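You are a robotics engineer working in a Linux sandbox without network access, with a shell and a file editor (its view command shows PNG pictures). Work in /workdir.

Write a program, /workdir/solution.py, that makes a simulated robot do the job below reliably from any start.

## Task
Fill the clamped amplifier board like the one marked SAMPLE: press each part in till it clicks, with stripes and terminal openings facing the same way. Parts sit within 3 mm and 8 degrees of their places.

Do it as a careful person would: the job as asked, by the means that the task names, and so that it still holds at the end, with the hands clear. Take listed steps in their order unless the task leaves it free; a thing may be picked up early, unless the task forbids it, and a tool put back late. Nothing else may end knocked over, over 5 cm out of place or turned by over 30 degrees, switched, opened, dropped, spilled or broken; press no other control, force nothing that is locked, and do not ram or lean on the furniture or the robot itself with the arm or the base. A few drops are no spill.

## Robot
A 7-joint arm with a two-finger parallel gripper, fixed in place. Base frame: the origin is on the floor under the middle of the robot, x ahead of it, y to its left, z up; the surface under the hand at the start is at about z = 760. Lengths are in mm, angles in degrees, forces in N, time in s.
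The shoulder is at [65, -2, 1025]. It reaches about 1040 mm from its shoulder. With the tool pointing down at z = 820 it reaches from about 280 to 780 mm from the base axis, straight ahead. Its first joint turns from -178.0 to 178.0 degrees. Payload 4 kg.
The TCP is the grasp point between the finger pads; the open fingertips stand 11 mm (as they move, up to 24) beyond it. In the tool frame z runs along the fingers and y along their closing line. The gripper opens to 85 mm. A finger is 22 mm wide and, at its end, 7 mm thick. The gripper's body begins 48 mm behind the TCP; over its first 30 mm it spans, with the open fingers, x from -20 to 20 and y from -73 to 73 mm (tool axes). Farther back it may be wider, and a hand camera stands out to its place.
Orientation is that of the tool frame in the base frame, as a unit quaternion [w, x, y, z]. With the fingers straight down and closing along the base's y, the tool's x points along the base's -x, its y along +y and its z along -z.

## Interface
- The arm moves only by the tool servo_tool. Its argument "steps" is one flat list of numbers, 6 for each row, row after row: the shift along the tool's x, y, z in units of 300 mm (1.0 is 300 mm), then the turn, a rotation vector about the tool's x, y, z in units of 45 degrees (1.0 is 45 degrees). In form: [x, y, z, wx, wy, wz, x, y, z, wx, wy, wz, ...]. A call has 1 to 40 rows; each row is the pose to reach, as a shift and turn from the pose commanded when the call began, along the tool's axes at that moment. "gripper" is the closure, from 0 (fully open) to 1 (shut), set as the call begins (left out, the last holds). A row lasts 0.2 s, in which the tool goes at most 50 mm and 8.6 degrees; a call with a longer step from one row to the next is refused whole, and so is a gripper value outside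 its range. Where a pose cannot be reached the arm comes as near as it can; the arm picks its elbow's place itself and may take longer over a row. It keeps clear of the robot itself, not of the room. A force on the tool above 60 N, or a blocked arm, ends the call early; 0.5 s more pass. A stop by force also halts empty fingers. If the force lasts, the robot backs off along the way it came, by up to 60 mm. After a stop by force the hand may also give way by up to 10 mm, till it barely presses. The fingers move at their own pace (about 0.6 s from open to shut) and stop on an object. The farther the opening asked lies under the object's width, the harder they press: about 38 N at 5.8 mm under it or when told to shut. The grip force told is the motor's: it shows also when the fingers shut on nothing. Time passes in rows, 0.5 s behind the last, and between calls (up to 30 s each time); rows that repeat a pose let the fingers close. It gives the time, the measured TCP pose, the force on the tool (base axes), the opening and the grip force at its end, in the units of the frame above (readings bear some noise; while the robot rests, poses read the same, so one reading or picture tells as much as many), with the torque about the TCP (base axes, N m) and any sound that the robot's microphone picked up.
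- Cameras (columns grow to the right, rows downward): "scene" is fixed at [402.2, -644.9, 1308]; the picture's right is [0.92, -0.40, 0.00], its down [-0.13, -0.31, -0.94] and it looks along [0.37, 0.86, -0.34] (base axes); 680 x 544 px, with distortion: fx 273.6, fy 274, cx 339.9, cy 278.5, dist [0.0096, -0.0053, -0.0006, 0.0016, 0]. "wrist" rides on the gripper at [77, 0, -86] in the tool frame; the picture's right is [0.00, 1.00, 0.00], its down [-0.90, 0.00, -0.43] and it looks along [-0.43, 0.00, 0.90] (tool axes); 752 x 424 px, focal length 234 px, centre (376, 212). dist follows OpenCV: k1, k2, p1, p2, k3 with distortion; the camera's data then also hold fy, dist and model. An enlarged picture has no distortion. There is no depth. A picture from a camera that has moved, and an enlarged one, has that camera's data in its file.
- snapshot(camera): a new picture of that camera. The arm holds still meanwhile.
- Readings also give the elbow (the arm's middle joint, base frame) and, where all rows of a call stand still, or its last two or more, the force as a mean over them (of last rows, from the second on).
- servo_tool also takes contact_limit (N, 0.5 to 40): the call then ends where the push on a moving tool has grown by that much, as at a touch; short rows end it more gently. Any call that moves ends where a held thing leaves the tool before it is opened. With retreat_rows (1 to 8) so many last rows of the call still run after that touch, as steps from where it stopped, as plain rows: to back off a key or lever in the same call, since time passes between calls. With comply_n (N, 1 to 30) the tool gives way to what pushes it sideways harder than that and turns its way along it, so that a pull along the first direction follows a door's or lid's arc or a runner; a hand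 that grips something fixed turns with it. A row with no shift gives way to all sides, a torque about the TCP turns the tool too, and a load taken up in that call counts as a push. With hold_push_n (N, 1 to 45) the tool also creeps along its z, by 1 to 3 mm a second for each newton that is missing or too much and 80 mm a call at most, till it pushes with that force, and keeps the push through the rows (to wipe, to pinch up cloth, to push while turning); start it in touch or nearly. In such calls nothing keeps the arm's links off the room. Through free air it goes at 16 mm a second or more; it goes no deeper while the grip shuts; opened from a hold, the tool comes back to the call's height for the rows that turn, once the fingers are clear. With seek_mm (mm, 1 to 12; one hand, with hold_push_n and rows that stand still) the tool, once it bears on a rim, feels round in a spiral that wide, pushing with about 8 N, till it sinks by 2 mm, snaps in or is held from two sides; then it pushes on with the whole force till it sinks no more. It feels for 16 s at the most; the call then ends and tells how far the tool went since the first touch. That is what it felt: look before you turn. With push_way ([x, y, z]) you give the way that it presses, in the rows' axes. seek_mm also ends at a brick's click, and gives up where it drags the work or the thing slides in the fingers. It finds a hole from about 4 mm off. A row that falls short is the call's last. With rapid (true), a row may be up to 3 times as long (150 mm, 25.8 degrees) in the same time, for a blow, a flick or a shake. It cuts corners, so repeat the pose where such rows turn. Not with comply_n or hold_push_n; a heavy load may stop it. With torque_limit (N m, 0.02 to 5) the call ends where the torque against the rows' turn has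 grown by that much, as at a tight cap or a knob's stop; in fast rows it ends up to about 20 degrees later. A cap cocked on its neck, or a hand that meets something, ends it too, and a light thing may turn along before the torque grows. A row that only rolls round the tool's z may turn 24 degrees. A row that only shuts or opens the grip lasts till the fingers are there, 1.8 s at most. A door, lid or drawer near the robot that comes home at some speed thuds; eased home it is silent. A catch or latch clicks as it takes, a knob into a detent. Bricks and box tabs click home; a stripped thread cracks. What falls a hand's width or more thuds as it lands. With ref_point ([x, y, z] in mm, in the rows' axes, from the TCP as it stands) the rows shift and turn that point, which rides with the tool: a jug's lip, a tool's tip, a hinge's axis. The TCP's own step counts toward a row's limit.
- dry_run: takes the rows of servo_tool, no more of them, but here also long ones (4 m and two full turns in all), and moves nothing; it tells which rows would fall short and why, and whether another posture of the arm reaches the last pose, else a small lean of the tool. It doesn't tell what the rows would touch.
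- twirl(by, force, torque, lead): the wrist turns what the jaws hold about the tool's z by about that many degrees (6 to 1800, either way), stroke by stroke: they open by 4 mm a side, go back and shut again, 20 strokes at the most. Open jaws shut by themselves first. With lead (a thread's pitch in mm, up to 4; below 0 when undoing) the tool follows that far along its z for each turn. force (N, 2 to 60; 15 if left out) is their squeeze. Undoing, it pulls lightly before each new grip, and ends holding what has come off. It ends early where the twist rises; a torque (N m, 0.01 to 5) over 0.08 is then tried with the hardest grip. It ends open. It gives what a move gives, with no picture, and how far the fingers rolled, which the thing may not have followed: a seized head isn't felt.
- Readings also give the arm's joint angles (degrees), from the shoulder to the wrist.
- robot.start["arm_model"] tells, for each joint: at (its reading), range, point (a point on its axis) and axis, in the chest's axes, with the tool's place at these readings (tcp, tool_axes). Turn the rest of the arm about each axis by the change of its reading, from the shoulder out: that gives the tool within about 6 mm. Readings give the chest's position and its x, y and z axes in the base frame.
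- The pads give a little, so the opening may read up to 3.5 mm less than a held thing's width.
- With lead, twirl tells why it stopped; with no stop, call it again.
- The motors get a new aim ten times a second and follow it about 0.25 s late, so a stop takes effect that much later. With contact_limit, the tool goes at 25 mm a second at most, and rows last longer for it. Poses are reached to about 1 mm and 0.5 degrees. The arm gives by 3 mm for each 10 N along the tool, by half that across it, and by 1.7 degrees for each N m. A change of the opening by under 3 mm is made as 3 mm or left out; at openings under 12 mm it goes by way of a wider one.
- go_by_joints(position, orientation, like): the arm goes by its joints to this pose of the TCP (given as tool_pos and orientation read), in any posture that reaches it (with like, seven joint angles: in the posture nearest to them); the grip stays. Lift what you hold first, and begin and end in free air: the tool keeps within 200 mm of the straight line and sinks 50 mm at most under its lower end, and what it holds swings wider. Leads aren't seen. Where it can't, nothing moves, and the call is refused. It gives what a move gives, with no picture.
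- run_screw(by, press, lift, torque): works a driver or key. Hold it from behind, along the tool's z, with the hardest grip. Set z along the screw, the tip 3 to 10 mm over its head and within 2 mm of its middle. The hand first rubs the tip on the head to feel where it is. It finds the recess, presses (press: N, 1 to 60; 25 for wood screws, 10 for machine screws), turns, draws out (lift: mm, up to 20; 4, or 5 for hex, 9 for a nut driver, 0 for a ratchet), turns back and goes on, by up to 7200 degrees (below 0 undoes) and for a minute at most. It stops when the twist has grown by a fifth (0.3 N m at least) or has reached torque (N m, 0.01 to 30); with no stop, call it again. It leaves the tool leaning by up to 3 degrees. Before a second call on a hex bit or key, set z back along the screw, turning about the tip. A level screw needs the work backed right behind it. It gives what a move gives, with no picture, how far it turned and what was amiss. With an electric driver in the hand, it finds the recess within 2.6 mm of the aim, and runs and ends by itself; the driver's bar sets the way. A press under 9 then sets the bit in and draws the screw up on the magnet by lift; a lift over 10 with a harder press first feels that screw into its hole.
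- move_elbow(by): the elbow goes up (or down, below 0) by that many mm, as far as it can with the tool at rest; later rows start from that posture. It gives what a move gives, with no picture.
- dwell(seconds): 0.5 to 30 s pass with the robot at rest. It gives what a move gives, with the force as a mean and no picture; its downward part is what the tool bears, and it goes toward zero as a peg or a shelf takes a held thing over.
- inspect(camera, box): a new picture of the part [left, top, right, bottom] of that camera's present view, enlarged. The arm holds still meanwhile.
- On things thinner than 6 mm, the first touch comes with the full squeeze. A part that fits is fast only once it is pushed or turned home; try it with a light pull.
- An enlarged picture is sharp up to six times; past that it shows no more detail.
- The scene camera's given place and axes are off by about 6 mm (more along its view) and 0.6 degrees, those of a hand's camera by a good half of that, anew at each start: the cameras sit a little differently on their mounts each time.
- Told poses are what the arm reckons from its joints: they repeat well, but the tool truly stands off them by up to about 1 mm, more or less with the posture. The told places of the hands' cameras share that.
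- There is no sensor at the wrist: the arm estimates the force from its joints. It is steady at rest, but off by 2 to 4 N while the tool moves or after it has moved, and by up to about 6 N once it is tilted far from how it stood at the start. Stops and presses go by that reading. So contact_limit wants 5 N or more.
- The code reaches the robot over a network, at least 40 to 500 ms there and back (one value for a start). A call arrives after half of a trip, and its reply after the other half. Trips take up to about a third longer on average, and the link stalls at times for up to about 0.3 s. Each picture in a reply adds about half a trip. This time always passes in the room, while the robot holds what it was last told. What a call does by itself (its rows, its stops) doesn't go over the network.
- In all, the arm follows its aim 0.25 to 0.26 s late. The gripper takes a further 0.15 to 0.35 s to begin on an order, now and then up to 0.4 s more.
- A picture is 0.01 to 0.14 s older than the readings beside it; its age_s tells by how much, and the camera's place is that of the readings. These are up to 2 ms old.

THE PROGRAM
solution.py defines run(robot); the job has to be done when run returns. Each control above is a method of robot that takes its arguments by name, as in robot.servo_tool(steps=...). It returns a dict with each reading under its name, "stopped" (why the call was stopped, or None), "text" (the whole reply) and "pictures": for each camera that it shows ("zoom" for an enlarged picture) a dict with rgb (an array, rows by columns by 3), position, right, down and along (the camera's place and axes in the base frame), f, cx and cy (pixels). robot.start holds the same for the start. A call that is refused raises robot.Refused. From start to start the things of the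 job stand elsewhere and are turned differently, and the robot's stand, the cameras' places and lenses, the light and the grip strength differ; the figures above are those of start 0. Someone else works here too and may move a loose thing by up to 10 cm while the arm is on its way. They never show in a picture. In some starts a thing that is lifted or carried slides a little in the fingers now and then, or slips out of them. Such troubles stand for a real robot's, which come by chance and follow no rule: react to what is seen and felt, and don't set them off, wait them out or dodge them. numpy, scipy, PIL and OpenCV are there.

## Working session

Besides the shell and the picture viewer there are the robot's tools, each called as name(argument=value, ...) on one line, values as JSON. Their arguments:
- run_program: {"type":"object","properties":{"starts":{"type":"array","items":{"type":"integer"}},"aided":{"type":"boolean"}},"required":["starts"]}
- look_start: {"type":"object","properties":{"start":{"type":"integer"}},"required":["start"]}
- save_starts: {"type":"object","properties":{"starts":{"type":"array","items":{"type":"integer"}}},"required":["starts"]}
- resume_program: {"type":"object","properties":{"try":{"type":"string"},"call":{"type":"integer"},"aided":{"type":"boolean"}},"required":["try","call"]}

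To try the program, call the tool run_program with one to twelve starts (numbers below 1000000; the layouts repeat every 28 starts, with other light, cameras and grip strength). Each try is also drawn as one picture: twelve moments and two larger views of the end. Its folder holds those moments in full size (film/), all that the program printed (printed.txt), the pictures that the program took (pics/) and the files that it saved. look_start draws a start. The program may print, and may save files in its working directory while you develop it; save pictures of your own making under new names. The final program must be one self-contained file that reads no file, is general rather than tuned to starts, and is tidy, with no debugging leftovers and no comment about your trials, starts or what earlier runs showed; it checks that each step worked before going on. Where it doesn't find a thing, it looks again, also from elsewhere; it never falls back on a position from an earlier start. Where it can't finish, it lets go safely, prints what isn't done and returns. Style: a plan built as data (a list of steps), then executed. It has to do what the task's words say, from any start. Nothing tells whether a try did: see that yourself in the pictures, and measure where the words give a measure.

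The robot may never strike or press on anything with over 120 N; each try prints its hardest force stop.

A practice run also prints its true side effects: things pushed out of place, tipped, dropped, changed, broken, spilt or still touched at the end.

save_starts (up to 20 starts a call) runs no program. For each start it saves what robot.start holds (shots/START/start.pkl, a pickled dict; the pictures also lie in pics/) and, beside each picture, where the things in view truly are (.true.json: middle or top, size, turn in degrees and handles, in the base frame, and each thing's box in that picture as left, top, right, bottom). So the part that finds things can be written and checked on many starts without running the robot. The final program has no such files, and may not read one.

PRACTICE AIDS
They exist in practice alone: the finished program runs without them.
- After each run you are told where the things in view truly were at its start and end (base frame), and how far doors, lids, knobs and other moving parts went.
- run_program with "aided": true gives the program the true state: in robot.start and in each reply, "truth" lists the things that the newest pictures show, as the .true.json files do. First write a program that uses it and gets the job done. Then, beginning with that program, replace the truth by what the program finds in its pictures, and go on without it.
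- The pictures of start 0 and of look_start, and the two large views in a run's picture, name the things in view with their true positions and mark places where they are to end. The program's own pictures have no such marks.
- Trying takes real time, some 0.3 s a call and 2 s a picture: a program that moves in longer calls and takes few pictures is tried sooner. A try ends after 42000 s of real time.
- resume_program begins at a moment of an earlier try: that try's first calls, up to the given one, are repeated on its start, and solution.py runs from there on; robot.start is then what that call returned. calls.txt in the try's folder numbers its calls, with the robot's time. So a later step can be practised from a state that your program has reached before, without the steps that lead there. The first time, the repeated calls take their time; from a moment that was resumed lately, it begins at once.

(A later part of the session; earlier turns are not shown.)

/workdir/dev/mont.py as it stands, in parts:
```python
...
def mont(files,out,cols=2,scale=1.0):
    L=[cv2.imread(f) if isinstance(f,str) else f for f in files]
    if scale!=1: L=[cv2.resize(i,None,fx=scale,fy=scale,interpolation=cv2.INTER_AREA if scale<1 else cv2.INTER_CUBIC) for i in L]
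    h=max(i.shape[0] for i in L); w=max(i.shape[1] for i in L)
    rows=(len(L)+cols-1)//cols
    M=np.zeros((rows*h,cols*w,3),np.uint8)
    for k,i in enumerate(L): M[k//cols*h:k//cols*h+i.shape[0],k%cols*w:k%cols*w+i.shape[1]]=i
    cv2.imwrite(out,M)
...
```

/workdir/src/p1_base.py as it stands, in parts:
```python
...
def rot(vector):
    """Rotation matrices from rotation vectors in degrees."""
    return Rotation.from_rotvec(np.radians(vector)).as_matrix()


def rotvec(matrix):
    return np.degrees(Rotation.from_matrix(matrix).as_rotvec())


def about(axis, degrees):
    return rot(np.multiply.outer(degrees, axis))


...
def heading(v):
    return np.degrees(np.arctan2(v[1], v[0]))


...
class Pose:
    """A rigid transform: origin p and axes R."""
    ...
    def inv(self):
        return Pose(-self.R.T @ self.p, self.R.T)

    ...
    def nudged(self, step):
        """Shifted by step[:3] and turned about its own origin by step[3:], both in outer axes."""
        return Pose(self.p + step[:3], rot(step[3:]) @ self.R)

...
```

run_program(starts=[0,1,2,3,4,5], aided=true)

```text
start 0: the program ran to its end; ended at 72 s after 46 calls; force stops 0; side effects: none; picture: runs/008_start0/film.png
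truly, at the start (base frame, mm): red plug fuse middle [477.0, 108.0, 763.0], turned 71.0 degrees; blue plug fuse middle [560.0, 38.0, 763.0], turned -37.0 degrees; yellow film capacitor middle [570.0, 2.0, 765.0], turned -20.0 degrees; yellow film capacitor middle [624.0, 283.0, 765.0], turned 42.0 degrees; grey terminal block middle [576.0, 326.0, 766.0], turned 21.0 degrees; grey terminal block middle [517.0, 58.0, 766.0], turned 167.0 degrees; orange relay middle [692.0, 70.0, 768.0], turned -157.0 degrees; orange relay middle [765.0, 136.0, 768.0], turned 28.0 degrees; copper choke middle [783.0, 66.0, 769.0], turned 125.0 degrees; copper choke middle [391.0, 221.0, 769.0], turned -158.0 degrees; slim green capacitor middle [452.0, 203.0, 766.0], turned 113.0 degrees; slim green capacitor middle [693.0, -37.0, 766.0], turned -77.0 degrees; slim purple capacitor middle [726.0, 180.0, 766.0], turned 111.0 degrees; slim purple capacitor middle [428.0, 195.0, 766.0], turned -45.0 degrees; heat sink middle [627.0, -25.0, 771.0], turned 90.0 degrees; large black capacitor middle [699.0, 247.0, 773.0], turned 52.0 degrees
truly, at the end (base frame, mm): red plug fuse middle [477.0, 108.0, 763.0], turned 71.0 degrees; blue plug fuse middle [560.0, 38.0, 763.0], turned -37.0 degrees; yellow film capacitor middle [570.0, 2.0, 765.0], turned -20.0 degrees; yellow film capacitor middle [624.0, 283.0, 765.0], turned 42.0 degrees; grey terminal block middle [576.0, 326.0, 766.0], turned 21.0 degrees; grey terminal block middle [517.0, 58.0, 766.0], turned 167.0 degrees; orange relay middle [692.0, 70.0, 768.0], turned -157.0 degrees; orange relay middle [765.0, 136.0, 768.0], turned 28.0 degrees; copper choke middle [783.0, 66.0, 769.0], turned 125.0 degrees; copper choke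 middle [391.0, 221.0, 769.0], turned -158.0 degrees; slim green capacitor middle [452.0, 203.0, 766.0], turned 113.0 degrees; slim green capacitor middle [693.0, -37.0, 766.0], turned -77.0 degrees; slim purple capacitor middle [726.0, 180.0, 766.0], turned 111.0 degrees; slim purple capacitor middle [428.0, 195.0, 766.0], turned -45.0 degrees; heat sink middle [627.0, -25.0, 771.0], turned 90.0 degrees; large black capacitor middle [699.0, 247.0, 773.0], turned 52.0 degrees
foam [33432.   600.   181.   241.   184.   136.] reds [[-261.0, 9.0, 215, 141], [-558.0, -25.0, 215, 160]]
go [129. 446. 870.] None [ 0.1 -0.2  0.3] [  84.9   27.1  -19.   127.2   85.2   36.4 -130.9] [138.  33.  53. 129.  -1.   5. -49.] 16.0
go [376. 137. 914.] None [-0.6 -0.5 -0.2] [-25.5  30.9 -68.1 115.   33.8  57.2 -13.1] [ -9.  20. -41. 115.  17.  51.   5.] 11.0

start 1: the program ran to its end; ended at 80 s after 46 calls; force stops 0; side effects: none; picture: runs/008_start1/film.png
truly, at the start (base frame, mm): red plug fuse middle [809.0, 164.0, 763.0], turned 31.0 degrees; blue plug fuse middle [481.0, 322.0, 768.0], turned 66.0 degrees; yellow film capacitor middle [735.0, 105.0, 765.0], turned -86.0 degrees; yellow film capacitor middle [772.0, 126.0, 765.0], turned -147.0 degrees; grey terminal block middle [573.0, 138.0, 766.0], turned -4.0 degrees; grey terminal block middle [716.0, 46.0, 766.0], turned -71.0 degrees; orange relay middle [594.0, 164.0, 768.0], turned 54.0 degrees; orange relay middle [656.0, 73.0, 768.0], turned 139.0 degrees; copper choke middle [782.0, 287.0, 769.0], turned 42.0 degrees; copper choke middle [623.0, 115.0, 769.0], turned 38.0 degrees; slim green capacitor middle [587.0, 345.0, 766.0], turned 55.0 degrees; slim green capacitor middle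 [516.0, 204.0, 766.0], turned 163.0 degrees; slim purple capacitor middle [558.0, 312.0, 766.0], turned -21.0 degrees; slim purple capacitor middle [570.0, 184.0, 766.0], turned 117.0 degrees; heat sink middle [835.0, 103.0, 771.0], turned -16.0 degrees; large black capacitor middle [625.0, 393.0, 775.0], turned -21.0 degrees
truly, at the end (base frame, mm): red plug fuse middle [809.0, 164.0, 763.0], turned 31.0 degrees; blue plug fuse middle [481.0, 322.0, 768.0], turned 66.0 degrees; yellow film capacitor middle [735.0, 105.0, 765.0], turned -86.0 degrees; yellow film capacitor middle [772.0, 126.0, 765.0], turned -147.0 degrees; grey terminal block middle [573.0, 138.0, 766.0], turned -4.0 degrees; grey terminal block middle [716.0, 46.0, 766.0], turned -71.0 degrees; orange relay middle [594.0, 164.0, 768.0], turned 54.0 degrees; orange relay middle [656.0, 73.0, 768.0], turned 139.0 degrees; copper choke middle [782.0, 287.0, 769.0], turned 42.0 degrees; copper choke middle [623.0, 115.0, 769.0], turned 38.0 degrees; slim green capacitor middle [587.0, 345.0, 766.0], turned 55.0 degrees; slim green capacitor middle [516.0, 204.0, 766.0], turned 163.0 degrees; slim purple capacitor middle [558.0, 312.0, 766.0], turned -21.0 degrees; slim purple capacitor middle [570.0, 184.0, 766.0], turned 117.0 degrees; heat sink middle [835.0, 103.0, 771.0], turned -16.0 degrees; large black capacitor middle [625.0, 393.0, 775.0], turned -21.0 degrees
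foam [38932.   656.   247.   248.   171.   136.] reds [[-256.0, 15.0, 214, 141], [-531.0, -8.0, 211, 156]]
go [194. 515. 870.] None [ 0.2 -0.5  0.6] [  98.5   30.9   13.9  116.3   67.    17.1 -105.1] [119.  36.  44. 117. -15.   7. -28.] 28.0

start 2: the program ran to its end; ended at 82 s after 46 calls; force stops 0; side effects: none; picture: runs/008_start2/film.png
truly, at the start (base frame, mm): red plug fuse middle [653.0, 149.0, 763.0], turned 25.0 degrees; blue plug fuse middle [439.0, 408.0, 763.0], turned 168.0 degrees; yellow film capacitor middle [461.0, 436.0, 765.0], turned 153.0 degrees; yellow film capacitor middle [522.0, 174.0, 765.0], turned 26.0 degrees; grey terminal block middle [349.0, 370.0, 771.0], turned 97.0 degrees; grey terminal block middle [576.0, 100.0, 766.0], turned -12.0 degrees; orange relay middle [577.0, 399.0, 768.0], turned 14.0 degrees; orange relay middle [579.0, 158.0, 768.0], turned 4.0 degrees; copper choke middle [639.0, 239.0, 773.0], turned -45.0 degrees; copper choke middle [332.0, 298.0, 769.0], turned -86.0 degrees; slim green capacitor middle [541.0, 124.0, 766.0], turned 60.0 degrees; slim green capacitor middle [696.0, 190.0, 766.0], turned 123.0 degrees; slim purple capacitor middle [394.0, 290.0, 766.0], turned -116.0 degrees; slim purple capacitor middle [496.0, 480.0, 766.0], turned 16.0 degrees; heat sink middle [693.0, 272.0, 771.0], turned 120.0 degrees; large black capacitor middle [486.0, 189.0, 772.0], turned 51.0 degrees
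truly, at the end (base frame, mm): red plug fuse middle [653.0, 149.0, 763.0], turned 25.0 degrees; blue plug fuse middle [439.0, 408.0, 763.0], turned 168.0 degrees; yellow film capacitor middle [461.0, 436.0, 765.0], turned 153.0 degrees; yellow film capacitor middle [522.0, 174.0, 765.0], turned 26.0 degrees; grey terminal block middle [349.0, 370.0, 771.0], turned 97.0 degrees; grey terminal block middle [576.0, 100.0, 766.0], turned -12.0 degrees; orange relay middle [577.0, 399.0, 768.0], turned 14.0 degrees; orange relay middle [579.0, 158.0, 768.0], turned 4.0 degrees; copper choke middle [639.0, 239.0, 773.0], turned -45.0 degrees; copper choke middle [332.0, 298.0, 769.0], turned -86.0 degrees; slim green capacitor middle [541.0, 124.0, 766.0], turned 60.0 degrees; slim green capacitor middle [696.0, 190.0, 766.0], turned 123.0 degrees; slim purple capacitor middle [394.0, 290.0, 766.0], turned -116.0 degrees; slim purple capacitor middle [496.0, 480.0, 766.0], turned 16.0 degrees; heat sink middle [693.0, 272.0, 771.0], turned 120.0 degrees; large black capacitor middle [486.0, 189.0, 772.0], turned 51.0 degrees
foam [40452.   521.   308.   239.   185.   135.] reds [[-274.0, 16.0, 215, 144], [-546.0, -14.0, 225, 164]]
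go [ 50. 594. 870.] None [ 0.4 -0.5  0.9] [ 106.4   39.4    0.8   96.1   52.6   38.3 -101.8] [123.  41.  27.  97.  26.  29. -81.] 48.0

start 3: the program ran to its end; ended at 61 s after 46 calls; force stops 0; side effects: none; picture: runs/008_start3/film.png
truly, at the start (base frame, mm): red plug fuse middle [675.0, 52.0, 763.0], turned 88.0 degrees; blue plug fuse middle [740.0, 67.0, 763.0], turned 88.0 degrees; yellow film capacitor middle [635.0, 19.0, 765.0], turned 116.0 degrees; yellow film capacitor middle [827.0, 130.0, 765.0], turned 119.0 degrees; grey terminal block middle [597.0, 63.0, 766.0], turned 150.0 degrees; grey terminal block middle [514.0, 177.0, 766.0], turned -51.0 degrees; orange relay middle [767.0, 110.0, 768.0], turned -46.0 degrees; orange relay middle [490.0, 225.0, 779.0], turned 71.0 degrees; copper choke middle [548.0, 92.0, 769.0], turned -53.0 degrees; copper choke middle [721.0, 260.0, 769.0], turned -36.0 degrees; slim green capacitor middle [547.0, 297.0, 766.0], turned 122.0 degrees; slim green capacitor middle [761.0, 209.0, 771.0], turned 23.0 degrees; slim purple capacitor middle [583.0, 278.0, 782.0], turned 137.0 degrees; slim purple capacitor middle [745.0, -15.0, 766.0], turned -21.0 degrees; heat sink middle [787.0, 19.0, 771.0], turned 156.0 degrees; large black capacitor middle [456.0, 268.0, 777.0], turned -144.0 degrees
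truly, at the end (base frame, mm): red plug fuse middle [675.0, 52.0, 763.0], turned 88.0 degrees; blue plug fuse middle [740.0, 67.0, 763.0], turned 88.0 degrees; yellow film capacitor middle [635.0, 19.0, 765.0], turned 116.0 degrees; yellow film capacitor middle [827.0, 130.0, 765.0], turned 119.0 degrees; grey terminal block middle [597.0, 63.0, 766.0], turned 150.0 degrees; grey terminal block middle [514.0, 177.0, 766.0], turned -51.0 degrees; orange relay middle [767.0, 110.0, 768.0], turned -46.0 degrees; orange relay middle [490.0, 225.0, 779.0], turned 71.0 degrees; copper choke middle [548.0, 92.0, 769.0], turned -53.0 degrees; copper choke middle [721.0, 260.0, 769.0], turned -36.0 degrees; slim green capacitor middle [547.0, 297.0, 766.0], turned 122.0 degrees; slim green capacitor middle [761.0, 209.0, 771.0], turned 23.0 degrees; slim purple capacitor middle [583.0, 278.0, 782.0], turned 137.0 degrees; slim purple capacitor middle [745.0, -15.0, 766.0], turned -21.0 degrees; heat sink middle [787.0, 19.0, 771.0], turned 156.0 degrees; large black capacitor middle [456.0, 268.0, 777.0], turned -144.0 degrees
foam [39544.   631.   202.   240.   174.   136.] reds [[-267.0, 16.0, 216, 144], [-533.0, -12.0, 219, 158]]
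go [160. 477. 870.] None [-0.8 -1.  -0.2] [  82.2   28.8  -15.4  122.5   84.3   32.7 -123.8] [127.  33.  46. 124.  10.   5. -55.] 21.0
go [407. 159. 914.] None [ 0.3 -0.4  0.5] [-19.1  34.5 -64.4 108.2  35.4  60.7 -14. ] [ -8.  26. -44. 109.  22.  54.  -1.] 17.0

start 4: the program ran to its end; ended at 62 s after 46 calls; force stops 0; side effects: none; picture: runs/008_start4/film.png
truly, at the start (base frame, mm): red plug fuse middle [632.0, 123.0, 763.0], turned 46.0 degrees; blue plug fuse middle [501.0, 148.0, 763.0], turned 123.0 degrees; yellow film capacitor middle [535.0, 116.0, 765.0], turned -161.0 degrees; yellow film capacitor middle [424.0, 209.0, 765.0], turned -74.0 degrees; grey terminal block middle [439.0, 251.0, 766.0], turned -106.0 degrees; grey terminal block middle [681.0, 95.0, 766.0], turned -98.0 degrees; orange relay middle [465.0, 171.0, 768.0], turned 156.0 degrees; orange relay middle [440.0, 339.0, 768.0], turned -73.0 degrees; copper choke middle [653.0, 322.0, 769.0], turned 154.0 degrees; copper choke middle [479.0, 266.0, 781.0], turned -131.0 degrees; slim green capacitor middle [378.0, 286.0, 766.0], turned 163.0 degrees; slim green capacitor middle [681.0, 179.0, 766.0], turned -158.0 degrees; slim purple capacitor middle [613.0, 71.0, 766.0], turned -36.0 degrees; slim purple capacitor middle [606.0, 376.0, 766.0], turned 13.0 degrees; heat sink middle [730.0, 237.0, 771.0], turned -39.0 degrees; large black capacitor middle [539.0, 383.0, 789.0], turned -45.0 degrees
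truly, at the end (base frame, mm): red plug fuse middle [632.0, 123.0, 763.0], turned 46.0 degrees; blue plug fuse middle [501.0, 148.0, 763.0], turned 123.0 degrees; yellow film capacitor middle [535.0, 116.0, 765.0], turned -161.0 degrees; yellow film capacitor middle [424.0, 209.0, 765.0], turned -74.0 degrees; grey terminal block middle [439.0, 251.0, 766.0], turned -106.0 degrees; grey terminal block middle [681.0, 95.0, 766.0], turned -98.0 degrees; orange relay middle [465.0, 171.0, 768.0], turned 156.0 degrees; orange relay middle [440.0, 339.0, 768.0], turned -73.0 degrees; copper choke middle [653.0, 322.0, 769.0], turned 154.0 degrees; copper choke middle [479.0, 266.0, 781.0], turned -131.0 degrees; slim green capacitor middle [378.0, 286.0, 766.0], turned 163.0 degrees; slim green capacitor middle [681.0, 179.0, 766.0], turned -158.0 degrees; slim purple capacitor middle [613.0, 71.0, 766.0], turned -36.0 degrees; slim purple capacitor middle [606.0, 376.0, 766.0], turned 13.0 degrees; heat sink middle [730.0, 237.0, 771.0], turned -39.0 degrees; large black capacitor middle [539.0, 383.0, 789.0], turned -45.0 degrees
foam [36398.   566.   274.   238.   187.   133.] reds [[-273.0, 0.0, 222, 143]]

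start 5: the program ran to its end; ended at 62 s after 46 calls; force stops 0; side effects: none; picture: runs/008_start5/film.png
truly, at the start (base frame, mm): red plug fuse middle [565.0, 157.0, 763.0], turned -66.0 degrees; blue plug fuse middle [609.0, 108.0, 763.0], turned 72.0 degrees; yellow film capacitor middle [750.0, 113.0, 765.0], turned -116.0 degrees; yellow film capacitor middle [675.0, 249.0, 779.0], turned -134.0 degrees; grey terminal block middle [858.0, 164.0, 766.0], turned -140.0 degrees; grey terminal block middle [632.0, 418.0, 766.0], turned -73.0 degrees; orange relay middle [545.0, 211.0, 768.0], turned -125.0 degrees; orange relay middle [468.0, 238.0, 768.0], turned -22.0 degrees; copper choke middle [666.0, 380.0, 769.0], turned 38.0 degrees; copper choke middle [743.0, 38.0, 769.0], turned -108.0 degrees; slim green capacitor middle [505.0, 270.0, 766.0], turned 21.0 degrees; slim green capacitor middle [685.0, 130.0, 782.0], turned 45.0 degrees; slim purple capacitor middle [693.0, 57.0, 766.0], turned 145.0 degrees; slim purple capacitor middle [713.0, 340.0, 766.0], turned 26.0 degrees; heat sink middle [548.0, 314.0, 776.0], turned -139.0 degrees; large black capacitor middle [474.0, 314.0, 777.0], turned -174.0 degrees
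truly, at the end (base frame, mm): red plug fuse middle [565.0, 157.0, 763.0], turned -66.0 degrees; blue plug fuse middle [609.0, 108.0, 763.0], turned 72.0 degrees; yellow film capacitor middle [750.0, 113.0, 765.0], turned -116.0 degrees; yellow film capacitor middle [675.0, 249.0, 779.0], turned -134.0 degrees; grey terminal block middle [858.0, 164.0, 766.0], turned -140.0 degrees; grey terminal block middle [632.0, 418.0, 766.0], turned -73.0 degrees; orange relay middle [545.0, 211.0, 768.0], turned -125.0 degrees; orange relay middle [468.0, 238.0, 768.0], turned -22.0 degrees; copper choke middle [666.0, 380.0, 769.0], turned 38.0 degrees; copper choke middle [743.0, 38.0, 769.0], turned -108.0 degrees; slim green capacitor middle [505.0, 270.0, 766.0], turned 21.0 degrees; slim green capacitor middle [685.0, 130.0, 782.0], turned 45.0 degrees; slim purple capacitor middle [693.0, 57.0, 766.0], turned 145.0 degrees; slim purple capacitor middle [713.0, 340.0, 766.0], turned 26.0 degrees; heat sink middle [548.0, 314.0, 776.0], turned -139.0 degrees; large black capacitor middle [474.0, 314.0, 777.0], turned -174.0 degrees
foam [39938.   669.   240.   236.   182.   135.] reds [[-269.0, 10.0, 219, 146], [-567.0, -20.0, 219, 165]]
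go [197. 518. 870.] None [-0.6 -0.2  0.2] [  98.7   31.4   14.3  115.4   65.6   17.5 -104. ] [118.  36.  43. 116.  -9.   8. -34.] 29.0
```

```bash
cd /workdir; cat > dev/ba.py <<'EOF'
import sys,pickle; exec(open('src/p1_base.py').read())
def campose(c): return Pose(c['position'],rot(rotvec(np.array([c['right'],c['down'],c['along']]).T)))
def holes(c):
    g=c['rgb'].astype('f'); r=g[...,0]
    bg=cv2.morphologyEx(r,cv2.MORPH_CLOSE,np.ones((17,17)))
    m=(r<0.45*bg).astype('u1')
    n,l,st,ce=cv2.connectedComponentsWithStats(m)
    out=[]
    for i in range(1,n):
        x,y,w,h,a=st[i]
        if 12<a<400 and a>0.5*w*h and x>3 and y>3 and x+w<748 and y+h<420: out.append(ce[i]+.5)
    return np.array(out)
res=[]
for s in range(6):
    d=pickle.load(open(f'runs/008_start{s}/out.pkl','rb'))
    V=[v for v in d['views'] if v['tag']=='board']
    B=Pose(d['W'],d['B'][1])
    obs=[]
    def back(v,uv,dl,z):
        c=v['cam']; P=campose(c)@Pose(dl[:3],rot(dl[3:]))
        ray=np.c_[(uv-[c['cx'],c['cy']])/c['f'],np.ones(len(uv))]@P.R.T
        return P.p+ray*((z-P.p[2])/ray[:,2])[:,None]
    H=[holes(v['cam']) for v in V]
    from scipy.spatial import cKDTree
    def cost(x,sg):
        P=[back(v,h,x[:6],x[6])[:,:2] for v,h in zip(V,H)]
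        return np.concatenate([(lambda dd,i:((P[0][i]-p)).ravel())(*cKDTree(P[0]).query(p)) for p in P[1:]])
    best=None
    rng=np.random.default_rng(0)
    for t in range(40):
        x=np.r_[rng.normal(0,2.5,3),0,0,0,772+rng.normal(0,3)]
        r=least_squares(cost,x,args=(1,),loss='cauchy',f_scale=.7,max_nfev=20)
        if best is None or r.cost<best.cost: best=r
    x=best.x; e=best.fun.reshape(-1,2); ok=np.linalg.norm(e,axis=1)<1.5
    print(s,x.round(2),ok.sum(),len(ok),e[ok].std().round(3))
    P=[(B.inv()@back(v,h,x[:6],x[6]))[:,:2] for v,h in zip(V,H)]
    A=np.vstack(P); T=cKDTree(A); pts=[]
    used=np.zeros(len(A),bool)
    for i in range(len(A)):
        if used[i]: continue
        j=T.query_ball_point(A[i],1.5); used[j]=True
        if len(j)>=3: pts.append(A[j].mean(0))
    pts=np.array(pts)
    mid=pts[np.abs(pts[:,1]-np.median(pts[:,1]))<18]; a=np.degrees(np.arctan(np.polyfit(mid[:,0],mid[:,1],1)[0]))
    pts=pts@about(Z,a)[:2,:2]; pts[:,1]-=np.median(pts[:,1])
    pts=pts[np.lexsort((pts[:,0],np.round(pts[:,1]/30)))]
    if s in(0,3,5):
      for row in (-1,0,1):
        q=pts[np.round(pts[:,1]/45)==row]; print('  ',q[:,1].mean().round(2),q[:,0].round(1))
    res.append(x)
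    if s==5:
        B2=Pose([*B.p[:2],x[6]],B.R@about(Z,a))
        xx,yy=np.meshgrid(np.arange(-130,130,.2)+.1,np.arange(90,-110,-.2)-.1); W=B2@np.stack([xx,yy,0*xx],-1)
        ims=[]
        for v in V:
            c=v['cam']; q=(campose(c)@Pose(x[:3],rot(x[3:6]))).inv()@W
            uv=(q[...,:2]/q[...,2:]*c['f']+[c['cx']-.5,c['cy']-.5]).astype('f')
            ims.append(cv2.remap(c['rgb'].astype('f'),uv[...,0],uv[...,1],cv2.INTER_CUBIC,borderValue=(np.nan,)*3))
        cv2.imwrite('/tmp/m.png',np.nan_to_num(np.nanmedian(ims,0)).clip(0,255).astype('u1')[...,::-1])
pickle.dump(res,open('/tmp/cal.pkl','wb'))
EOF
python3 dev/ba.py 2>&1 | grep -v Warn
```

```text
  q=pts[np.round(pts[:,1]/45)==row]; print('  ',q[:,1].mean().round(2),q[:,0].round(1))
  ret = ret.dtype.type(ret / rcount)
0 [-2.0900e+00  5.7000e-01  6.9000e-01 -3.8000e-01  3.2000e-01 -3.3000e-01
  7.8134e+02] 145 187 0.262
   -43.75 [ 21.1 -91.9 -81.8 -56.9 -44.8 -20.8  -8.9  16.1  26.1]
   0.01 [-93.4 -84.2 -65.5 -56.2 -36.5 -31.3 -12.5  -7.3  11.5  16.7  35.5  40.8
  57.6  94.7]
   41.98 [-87.9 -77.9 -47.9 -37.8  -5.9  18.1  49.1  57.2  81.1  89.2]
1 [-4.0000e-01 -3.5500e+01  7.1290e+01 -2.3850e+01 -3.7300e+00 -2.8050e+01
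  8.9392e+02] 111 149 0.341
2 [ 1.8600e+00 -2.2700e+00  2.0900e+00 -3.0000e-01  3.3000e-01  6.0000e-02
  7.8272e+02] 135 173 0.16
3 [ -3.53 -26.93  80.83 -19.2   -1.76  -6.29 913.12] 114 175 0.491
   nan []
   -2.14 [-25.9 -14.7 -12.3 -10.2  -9.4  -7.6  -7.6  -6.2  -6.1  -5.7  -5.3  -5.
  -4.7  -2.7  -2.1  -1.6  -0.7  -0.6  -0.1   0.8   1.2   1.6   2.7   3.1
   4.3   4.8   5.    5.3   5.4   7.1   7.9   8.9   9.5  10.4]
   nan []
4 [ 7.0000e-01 -1.2800e+00  3.8300e+00 -7.0000e-02 -4.2000e-01 -4.4000e-01
  7.8091e+02] 133 173 0.236
5 [ 1.0000e+00  1.2700e+00  6.2400e+00  1.9000e-01  3.4000e-01 -2.1000e-01
  7.8243e+02] 139 182 0.142
   -43.01 [-89.9 -79.8 -54.8 -42.8 -18.8  -6.8  18.3  28.2]
   0.01 [-91.5 -82.3 -63.4 -54.2 -34.4 -29.2 -10.4  -5.2  13.7  18.8  37.6  42.9
  59.7  70.8  85.8  96.8]
   42.07 [-85.8 -75.9 -45.9 -35.9  -3.8  20.2  51.2  59.2  83.3  91.3]
```

View /tmp/m.png

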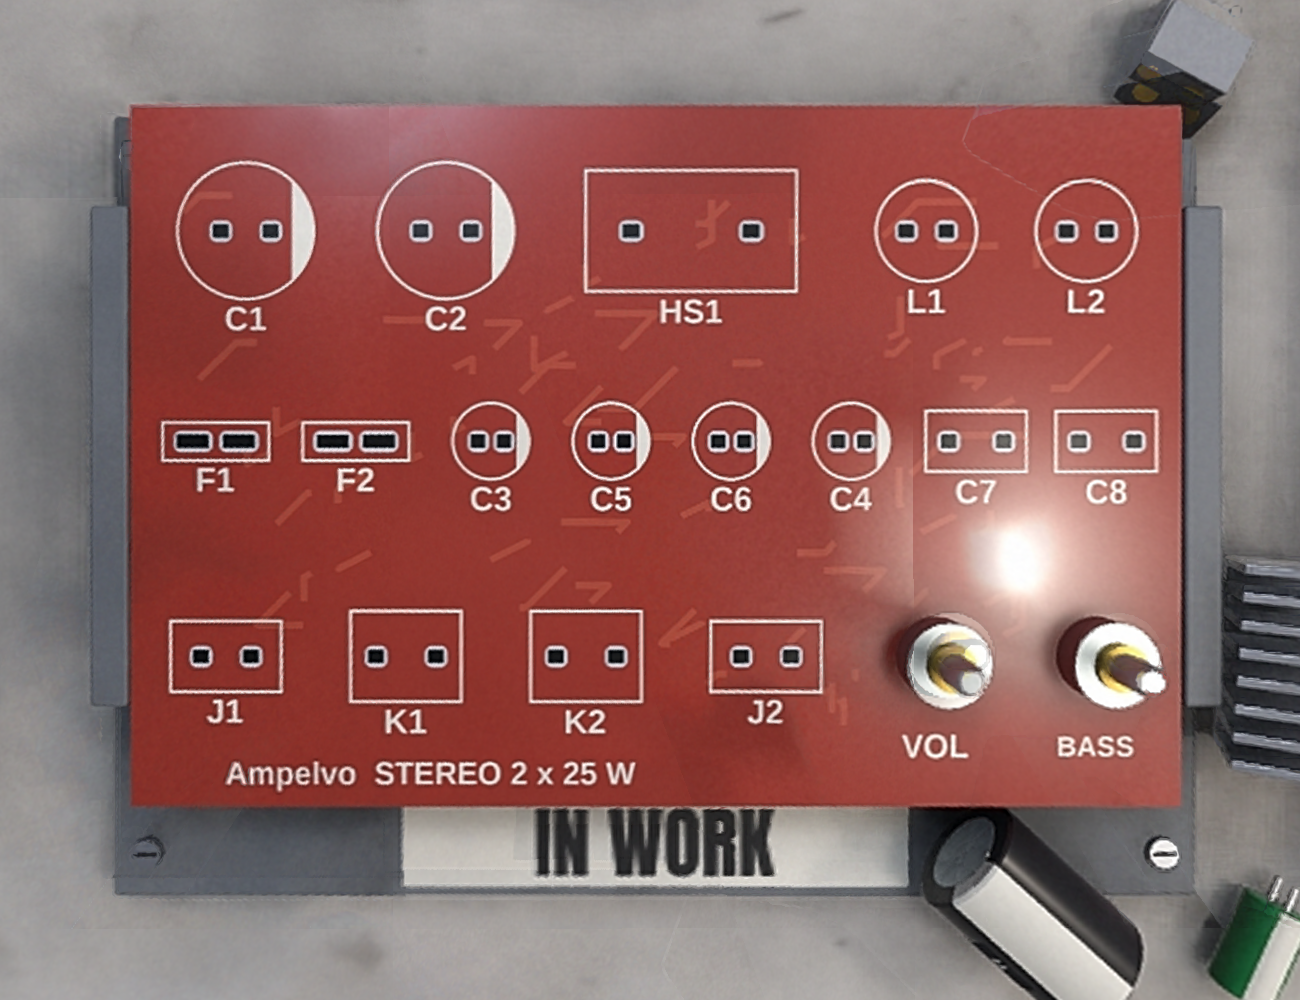

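```bash
cd /workdir
cat > dev/t1.py <<'EOF'
import sys,pickle; exec(open('src/p1_base.py').read())
def campose(c): return Pose(c['position'],rot(rotvec(np.array([c['right'],c['down'],c['along']]).T)))
for s in range(6):
    d=pickle.load(open(f'runs/008_start{s}/out.pkl','rb'))
    M=[Pose(v['p'],v['R']).inv()@campose(v['cam']) for v in d['views']]
    print(np.mean([m.p for m in M],0).round(2),np.std([m.p for m in M],0).round(2),np.mean([m.R for m in M],0).round(4).ravel(), d['views'][0]['cam']['f'], d['views'][0]['cam'].keys())
import sys; sys.path.insert(0,'dev'); from mont import mont
d=pickle.load(open(f'runs/008_start3/out.pkl','rb'))
mont([v['cam']['rgb'][...,::-1] for v in d['views'][7:]][1:]  ,'/tmp/m.png',3,0.88)
EOF
python3 dev/t1.py
```

```text
[ 77.03   0.43 -85.9 ] [0.38 0.51 0.28] [-2.000e-04 -9.025e-01 -4.307e-01  1.000e+00 -3.000e-04  1.000e-04
 -2.000e-04 -4.307e-01  9.025e-01] 233.9 dict_keys(['position', 'right', 'down', 'along', 'f', 'cx', 'cy', 'age_s', 'rgb'])
[ 76.76  -0.39 -85.92] [0.47 0.39 0.24] [ 1.000e-04 -9.026e-01 -4.304e-01  1.000e+00  1.000e-04 -1.000e-04
  2.000e-04 -4.304e-01  9.026e-01] 233.9 dict_keys(['position', 'right', 'down', 'along', 'f', 'cx', 'cy', 'age_s', 'rgb'])
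[ 76.47   0.18 -85.98] [0.37 0.36 0.25] [ 0.002  -0.903  -0.4296  1.      0.0014  0.0018 -0.001  -0.4296  0.903 ] 233.9 dict_keys(['position', 'right', 'down', 'along', 'f', 'cx', 'cy', 'age_s', 'rgb'])
[ 7.707e+01 -7.000e-02 -8.590e+01] [0.25 0.39 0.19] [-3.000e-04 -9.026e-01 -4.305e-01  1.000e+00  2.000e-04 -1.100e-03
  1.100e-03 -4.305e-01  9.026e-01] 233.9 dict_keys(['position', 'right', 'down', 'along', 'f', 'cx', 'cy', 'age_s', 'rgb'])
[ 76.87  -0.42 -85.88] [0.32 0.22 0.23] [ 4.000e-04 -9.028e-01 -4.301e-01  1.000e+00  1.000e-04  7.000e-04
 -6.000e-04 -4.301e-01  9.028e-01] 233.9 dict_keys(['position', 'right', 'down', 'along', 'f', 'cx', 'cy', 'age_s', 'rgb'])
[ 7.625e+01  7.000e-02 -8.591e+01] [0.36 0.35 0.32] [ 1.100e-03 -9.031e-01 -4.294e-01  1.000e+00  8.000e-04  9.000e-04
 -4.000e-04 -4.294e-01  9.031e-01] 233.9 dict_keys(['position', 'right', 'down', 'along', 'f', 'cx', 'cy', 'age_s', 'rgb'])
```

View /tmp/m.png

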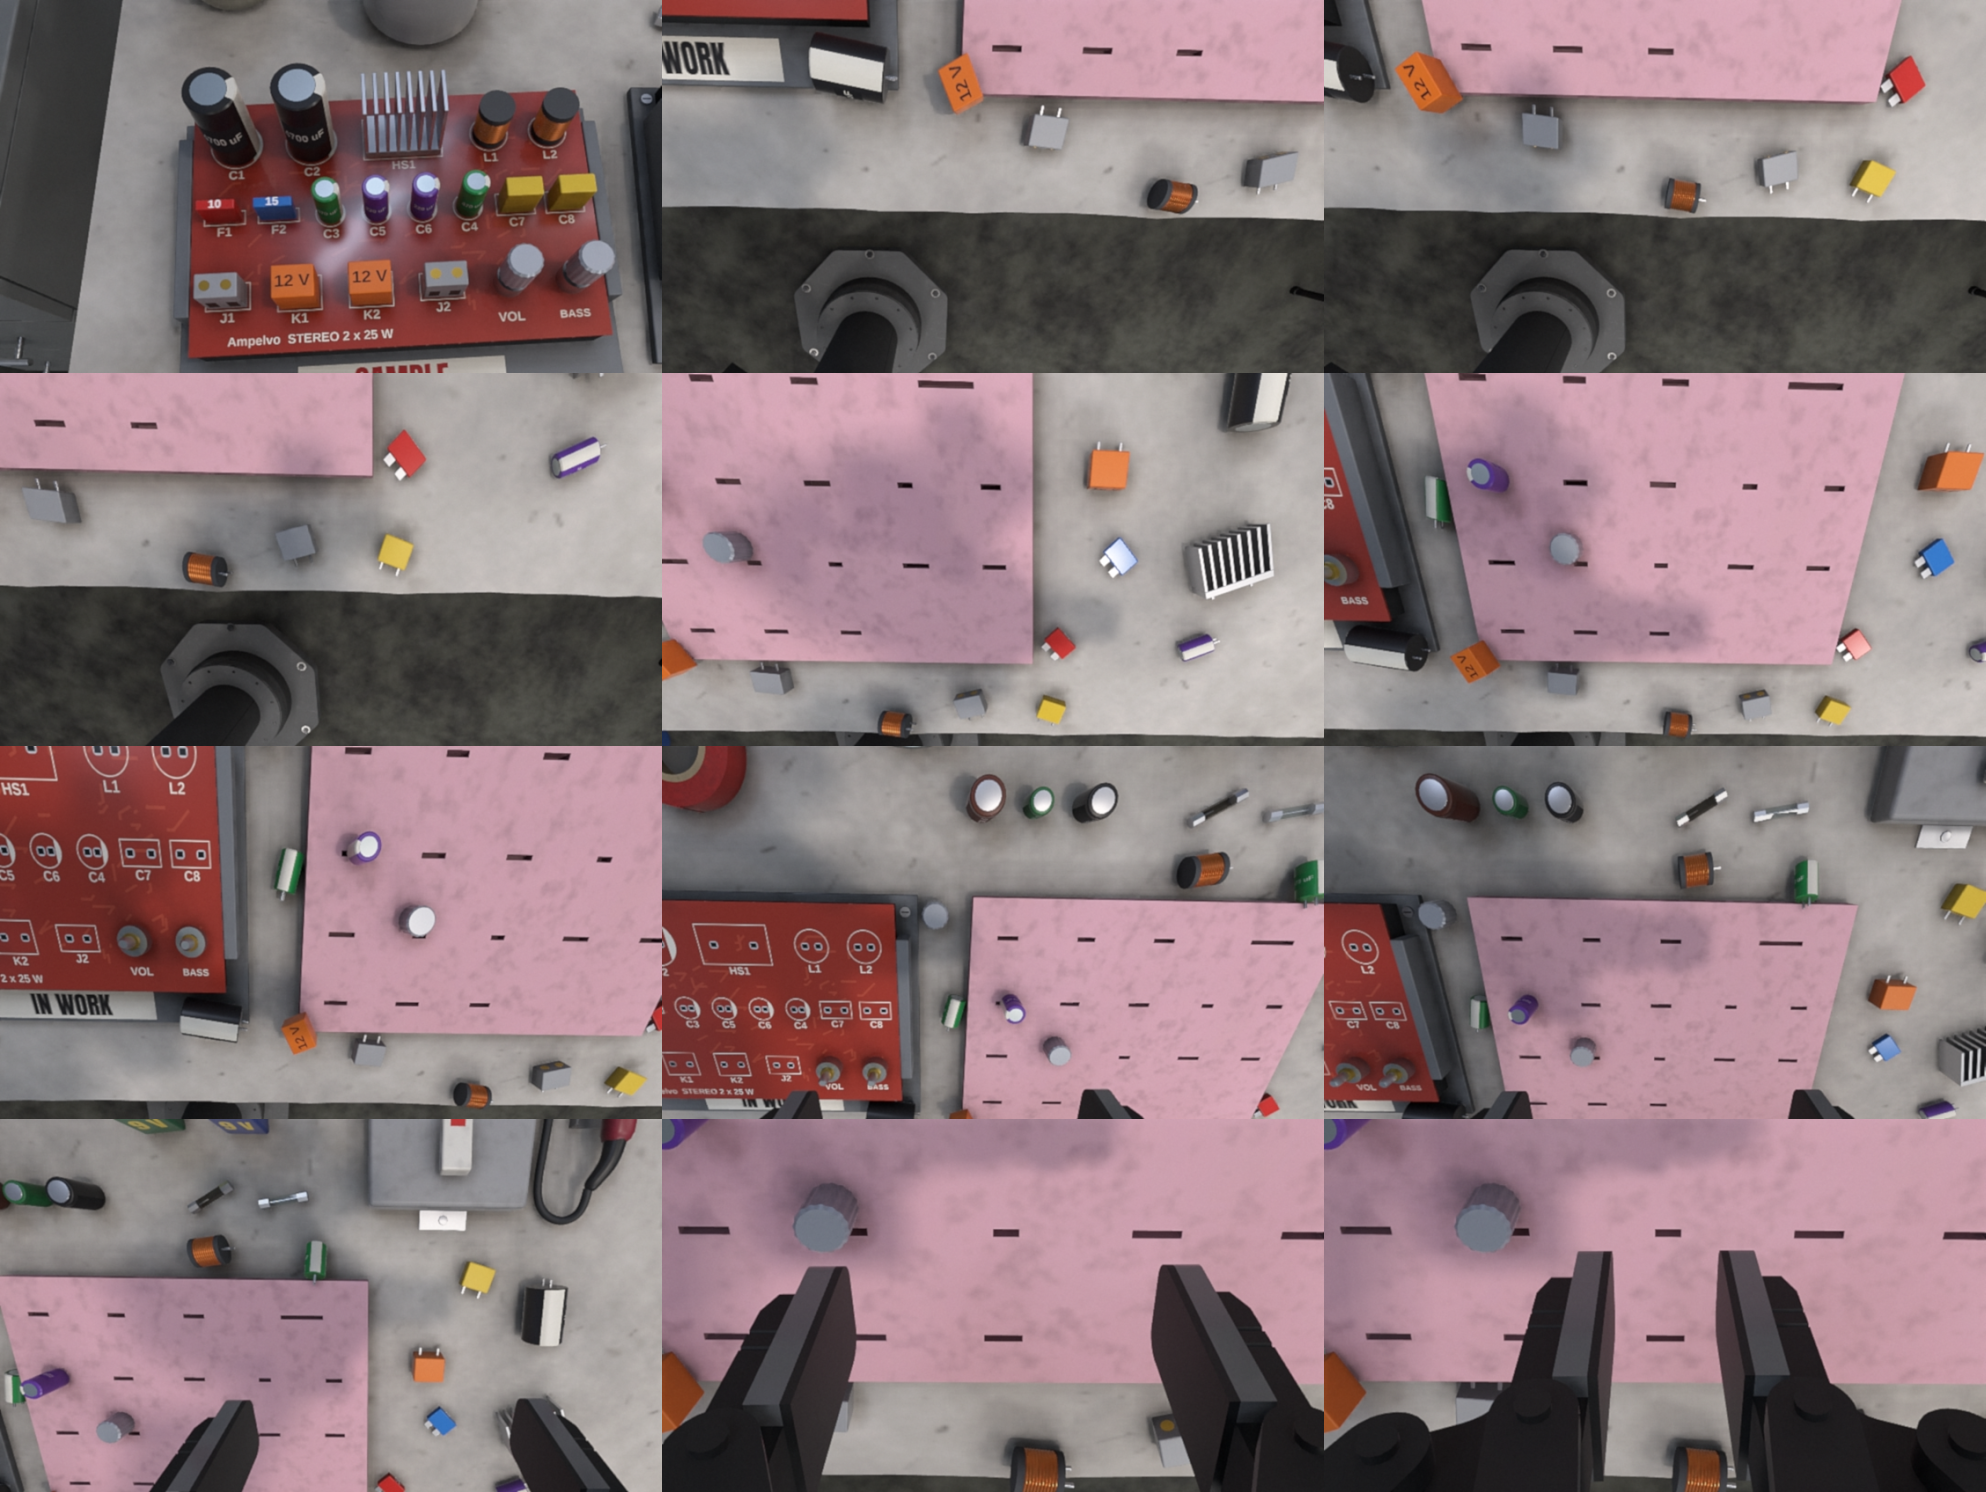

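```bash
cd /workdir; cat > src/p2_camera.py <<'EOF'


# ---------------------------------------------------------------- camera

MOUNT = Pose([76.8, 0, -85.9], about(Y, -25.5) @ about(Z, 90))
WIDTH, HEIGHT = 752, 424


def sample(image, uv, border=0.0):
    """Bilinear image values at picture coordinates of any shape."""
    flat = np.nan_to_num(uv.reshape(-1, 2) - 0.5, nan=-9).clip(-9, 9999).astype(np.float32)
    count = len(flat)
    grid = np.zeros((count // 1000 + 1, 1000, 2), np.float32)
    grid.reshape(-1, 2)[:count] = flat
    values = cv2.remap(image, grid, None, cv2.INTER_LINEAR, borderValue=(border,) * 4)
    return values.reshape(-1, *image.shape[2:])[:count].reshape(uv.shape[:-1] + image.shape[2:])


def blur(image, sigma):
    return cv2.GaussianBlur(image, (0, 0), sigma)


def disc(radius):
    size = 2 * int(round(radius)) + 1
    return cv2.getStructuringElement(cv2.MORPH_ELLIPSE, (size, size))


class View:
    """A picture with its camera's place."""

    def __init__(self, picture, correction=Pose(), balance=1.0, opening=85.0):
        axes = np.array([picture["right"], picture["down"], picture["along"]]).T
        self.told = Pose(picture["position"], rot(rotvec(axes)))
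        self.pose = self.told @ correction
        self.tool = self.told @ MOUNT.inv()
        self.opening = opening
        self.f, self.centre = picture["f"], np.array([picture["cx"], picture["cy"]])
        self.raw = picture["rgb"]
        self.rgb = (self.raw * balance).astype(np.float32)

    def project(self, points, pose=None):
        pose = pose or self.pose
        local = (points - pose.p) @ pose.R
        return local[..., :2] / np.maximum(local[..., 2:], 1e-3) * self.f + self.centre

    def rays(self, uv):
        flat = (uv - self.centre) / self.f
        return np.concatenate([flat, np.ones_like(flat[..., :1])], -1) @ self.pose.R.T

    def ground(self, uv, z):
        """Where the rays through these pixels meet the level z."""
        rays = self.rays(uv)
        return self.pose.p + rays * ((z - self.pose.p[2]) / np.minimum(rays[..., 2:], -1e-3))

    def inside(self, uv, rim=2):
        return ((uv > rim) & (uv < np.array(self.rgb.shape[1::-1]) - rim)).all(-1)

    def scale(self, point):
        """Pixels per mm at that point."""
        return self.f / max((point - self.pose.p) @ self.pose.R[:, 2], 1.0)
EOF
cat > dev/calib0.py <<'EOF'
from scipy.spatial import cKDTree
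PL=[(-82,45,10),(-42,45,10),(7,45,24),(54,45,8),(86,45,8),(-88,3,9.2),(-60,3,9.2),(-33,3,5.2),(-9,3,5.2),(15,3,5.2),(39,3,5.2),(64,3,11),(90,3,11),(-86,-40,10),(-50,-40,12),(-14,-40,12),(22,-40,10)]
HOLES=np.array([[x+s*p/2,y,0] for x,y,p in PL for s in (-1,1)],float)
def dark_spots(view,scale):
    red=view.rgb[...,0]
    around=cv2.morphologyEx(red,cv2.MORPH_CLOSE,np.ones((int(5*scale)|1,)*2))
    n,labels,stats,centres=cv2.connectedComponentsWithStats((red<0.5*around).astype('u1'))
    area=stats[:,4]/scale**2
    ok=(area>3)&(area<30)&(stats[:,4]>0.4*stats[:,2]*stats[:,3])&view.inside(centres,4*scale)
    return centres[ok]+.5
def match(view,board):
    uv=dark_spots(view,view.scale(board.p))
    P=(board.inv()@view.ground(uv,board.p[2]))[:,:2]
    best=(0,)
    for turn in np.arange(-5,5.1,1.0):
      for sc in (0.97,1,1.03):
        Q=sc*P@about(Z,turn)[:2,:2].T
        d=(HOLES[None,:,:2]-Q[:,None]).reshape(-1,2); near=np.flatnonzero(np.abs(d).max(1)<20)
        if len(near)==0: continue
        groups=cKDTree(d[near]).query_ball_point(d[near],1.5)
        g=max(groups,key=len)
        if len(g)>best[0]: best=(len(g),near[g])
    i,j=np.divmod(best[1],len(HOLES))
    return uv[i],j
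def calibrate(views,board,extra=None):
    M=[match(v,board) for v in views]
    def res(x):
        fix=Pose().nudged(x[:6]); b=board.nudged(np.r_[x[6:9],0,0,x[9]])
        out=[x[:6]/[4,4,4,.5,.5,.5]]
        for v,(uv,j),e in zip(views,M,x[10:].reshape(-1,6)):
            tool=v.tool.nudged(e)
            out+= [((v.project(b@HOLES[j],tool@MOUNT@fix)-uv)/v.scale(b.p)/0.15).ravel(), e/[.3,.3,.3,.05,.05,.05]]
        if extra: out.append(extra(fix))
        return np.concatenate(out)
    r=least_squares(res,np.zeros(10+6*len(views)),loss='soft_l1')
    x=r.x
    return Pose().nudged(x[:6]),board.nudged(np.r_[x[6:9],0,0,x[9]]),r,M
EOF
cat > dev/t2.py <<'EOF'
import sys,pickle,time
for f in ('src/p1_base.py','src/p2_camera.py','dev/calib0.py'): exec(open(f).read())
np.set_printoptions(suppress=True,linewidth=200)
cal={}; R=[[] for _ in HOLES]
for s in range(6):
    d=pickle.load(open(f'runs/008_start{s}/out.pkl','rb'))
    V=[View(v['cam']) for v in d['views'] if v['tag']=='board']
    B=Pose([*d['W'][:2],782],d['B'][1]); t=time.time()
    fix,b,r,M=calibrate(V,B)
    print(s,r.x[:6].round(2),b.p.round(1),heading(b.R[:,0]).round(2),[len(m[1]) for m in M],np.std(r.fun).round(2),r.x[10:].reshape(-1,6).std(0).round(2),round(time.time()-t,1))
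    for v,(uv,j),e in zip(V,M,r.x[10:].reshape(-1,6)):
        v.pose=v.tool.nudged(e)@MOUNT@fix
        for jj,q in zip(j,b.inv()@v.ground(uv,b.p[2])): R[jj].append(q-HOLES[jj])
    cal[s]=(fix.p,fix.R,b.p,b.R)
print(np.array([np.median(r,0)[:2] for r in R]).round(2).T)
pickle.dump(cal,open('/tmp/cal.pkl','wb'))
EOF
python3 dev/t2.py
```

```text
0 [-2.16  0.88  0.35 -0.32  0.26 -0.06] [415.3 366.6 781.7] -44.76 [34, 27, 24, 32, 16, 34] 0.55 [0.15 0.09 0.18 0.01 0.01 0.02] 0.3
1 [ 2.82  0.93 -6.61  0.3  -0.09  0.17] [485.4 437.1 782.3] -44.89 [31, 23, 17, 25, 13, 20] 0.42 [0.1  0.06 0.08 0.   0.01 0.01] 0.2
2 [ 2.05 -1.95  2.15 -0.23  0.31 -0.  ] [344.4 506.7 781.7] -44.93 [32, 26, 24, 33, 14, 31] 0.39 [0.07 0.09 0.16 0.01 0.   0.01] 0.3
3 [-2.72 -0.33  4.77  0.24  0.4   0.19] [451.2 400.8 781.6] -45.08 [33, 25, 20, 32, 14, 32] 0.45 [0.14 0.09 0.14 0.01 0.01 0.03] 0.3
4 [ 0.5  -0.29  3.09  0.16 -0.41 -0.26] [379.5 472.5 782. ] -45.01 [34, 25, 21, 29, 14, 29] 0.39 [0.19 0.11 0.19 0.   0.01 0.02] 0.2
5 [ 1.06  1.27  6.08  0.18  0.31 -0.17] [486.  435.2 782.8] -45.02 [34, 26, 25, 32, 15, 34] 0.59 [0.05 0.04 0.22 0.   0.   0.02] 0.3
[[ 0.   -0.03 -0.02  0.02 -0.01 -0.01  0.01  0.01  0.    0.01 -0.01  0.03 -0.    0.04  0.02  0.01 -0.02  0.02  0.02  0.   -0.02  0.01 -0.03  0.02  0.05  0.01 -0.01  0.01 -0.03  0.02 -0.01 -0.
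   0.    0.02]
 [ 0.   -0.01 -0.02  0.   -0.01  0.01  0.   -0.01 -0.03 -0.01 -0.01 -0.    0.01 -0.   -0.01  0.01  0.03  0.01  0.03  0.   -0.02  0.01 -0.02  0.01 -0.01 -0.    0.01  0.04  0.02 -0.   -0.    0.01
  -0.01  0.  ]]
```

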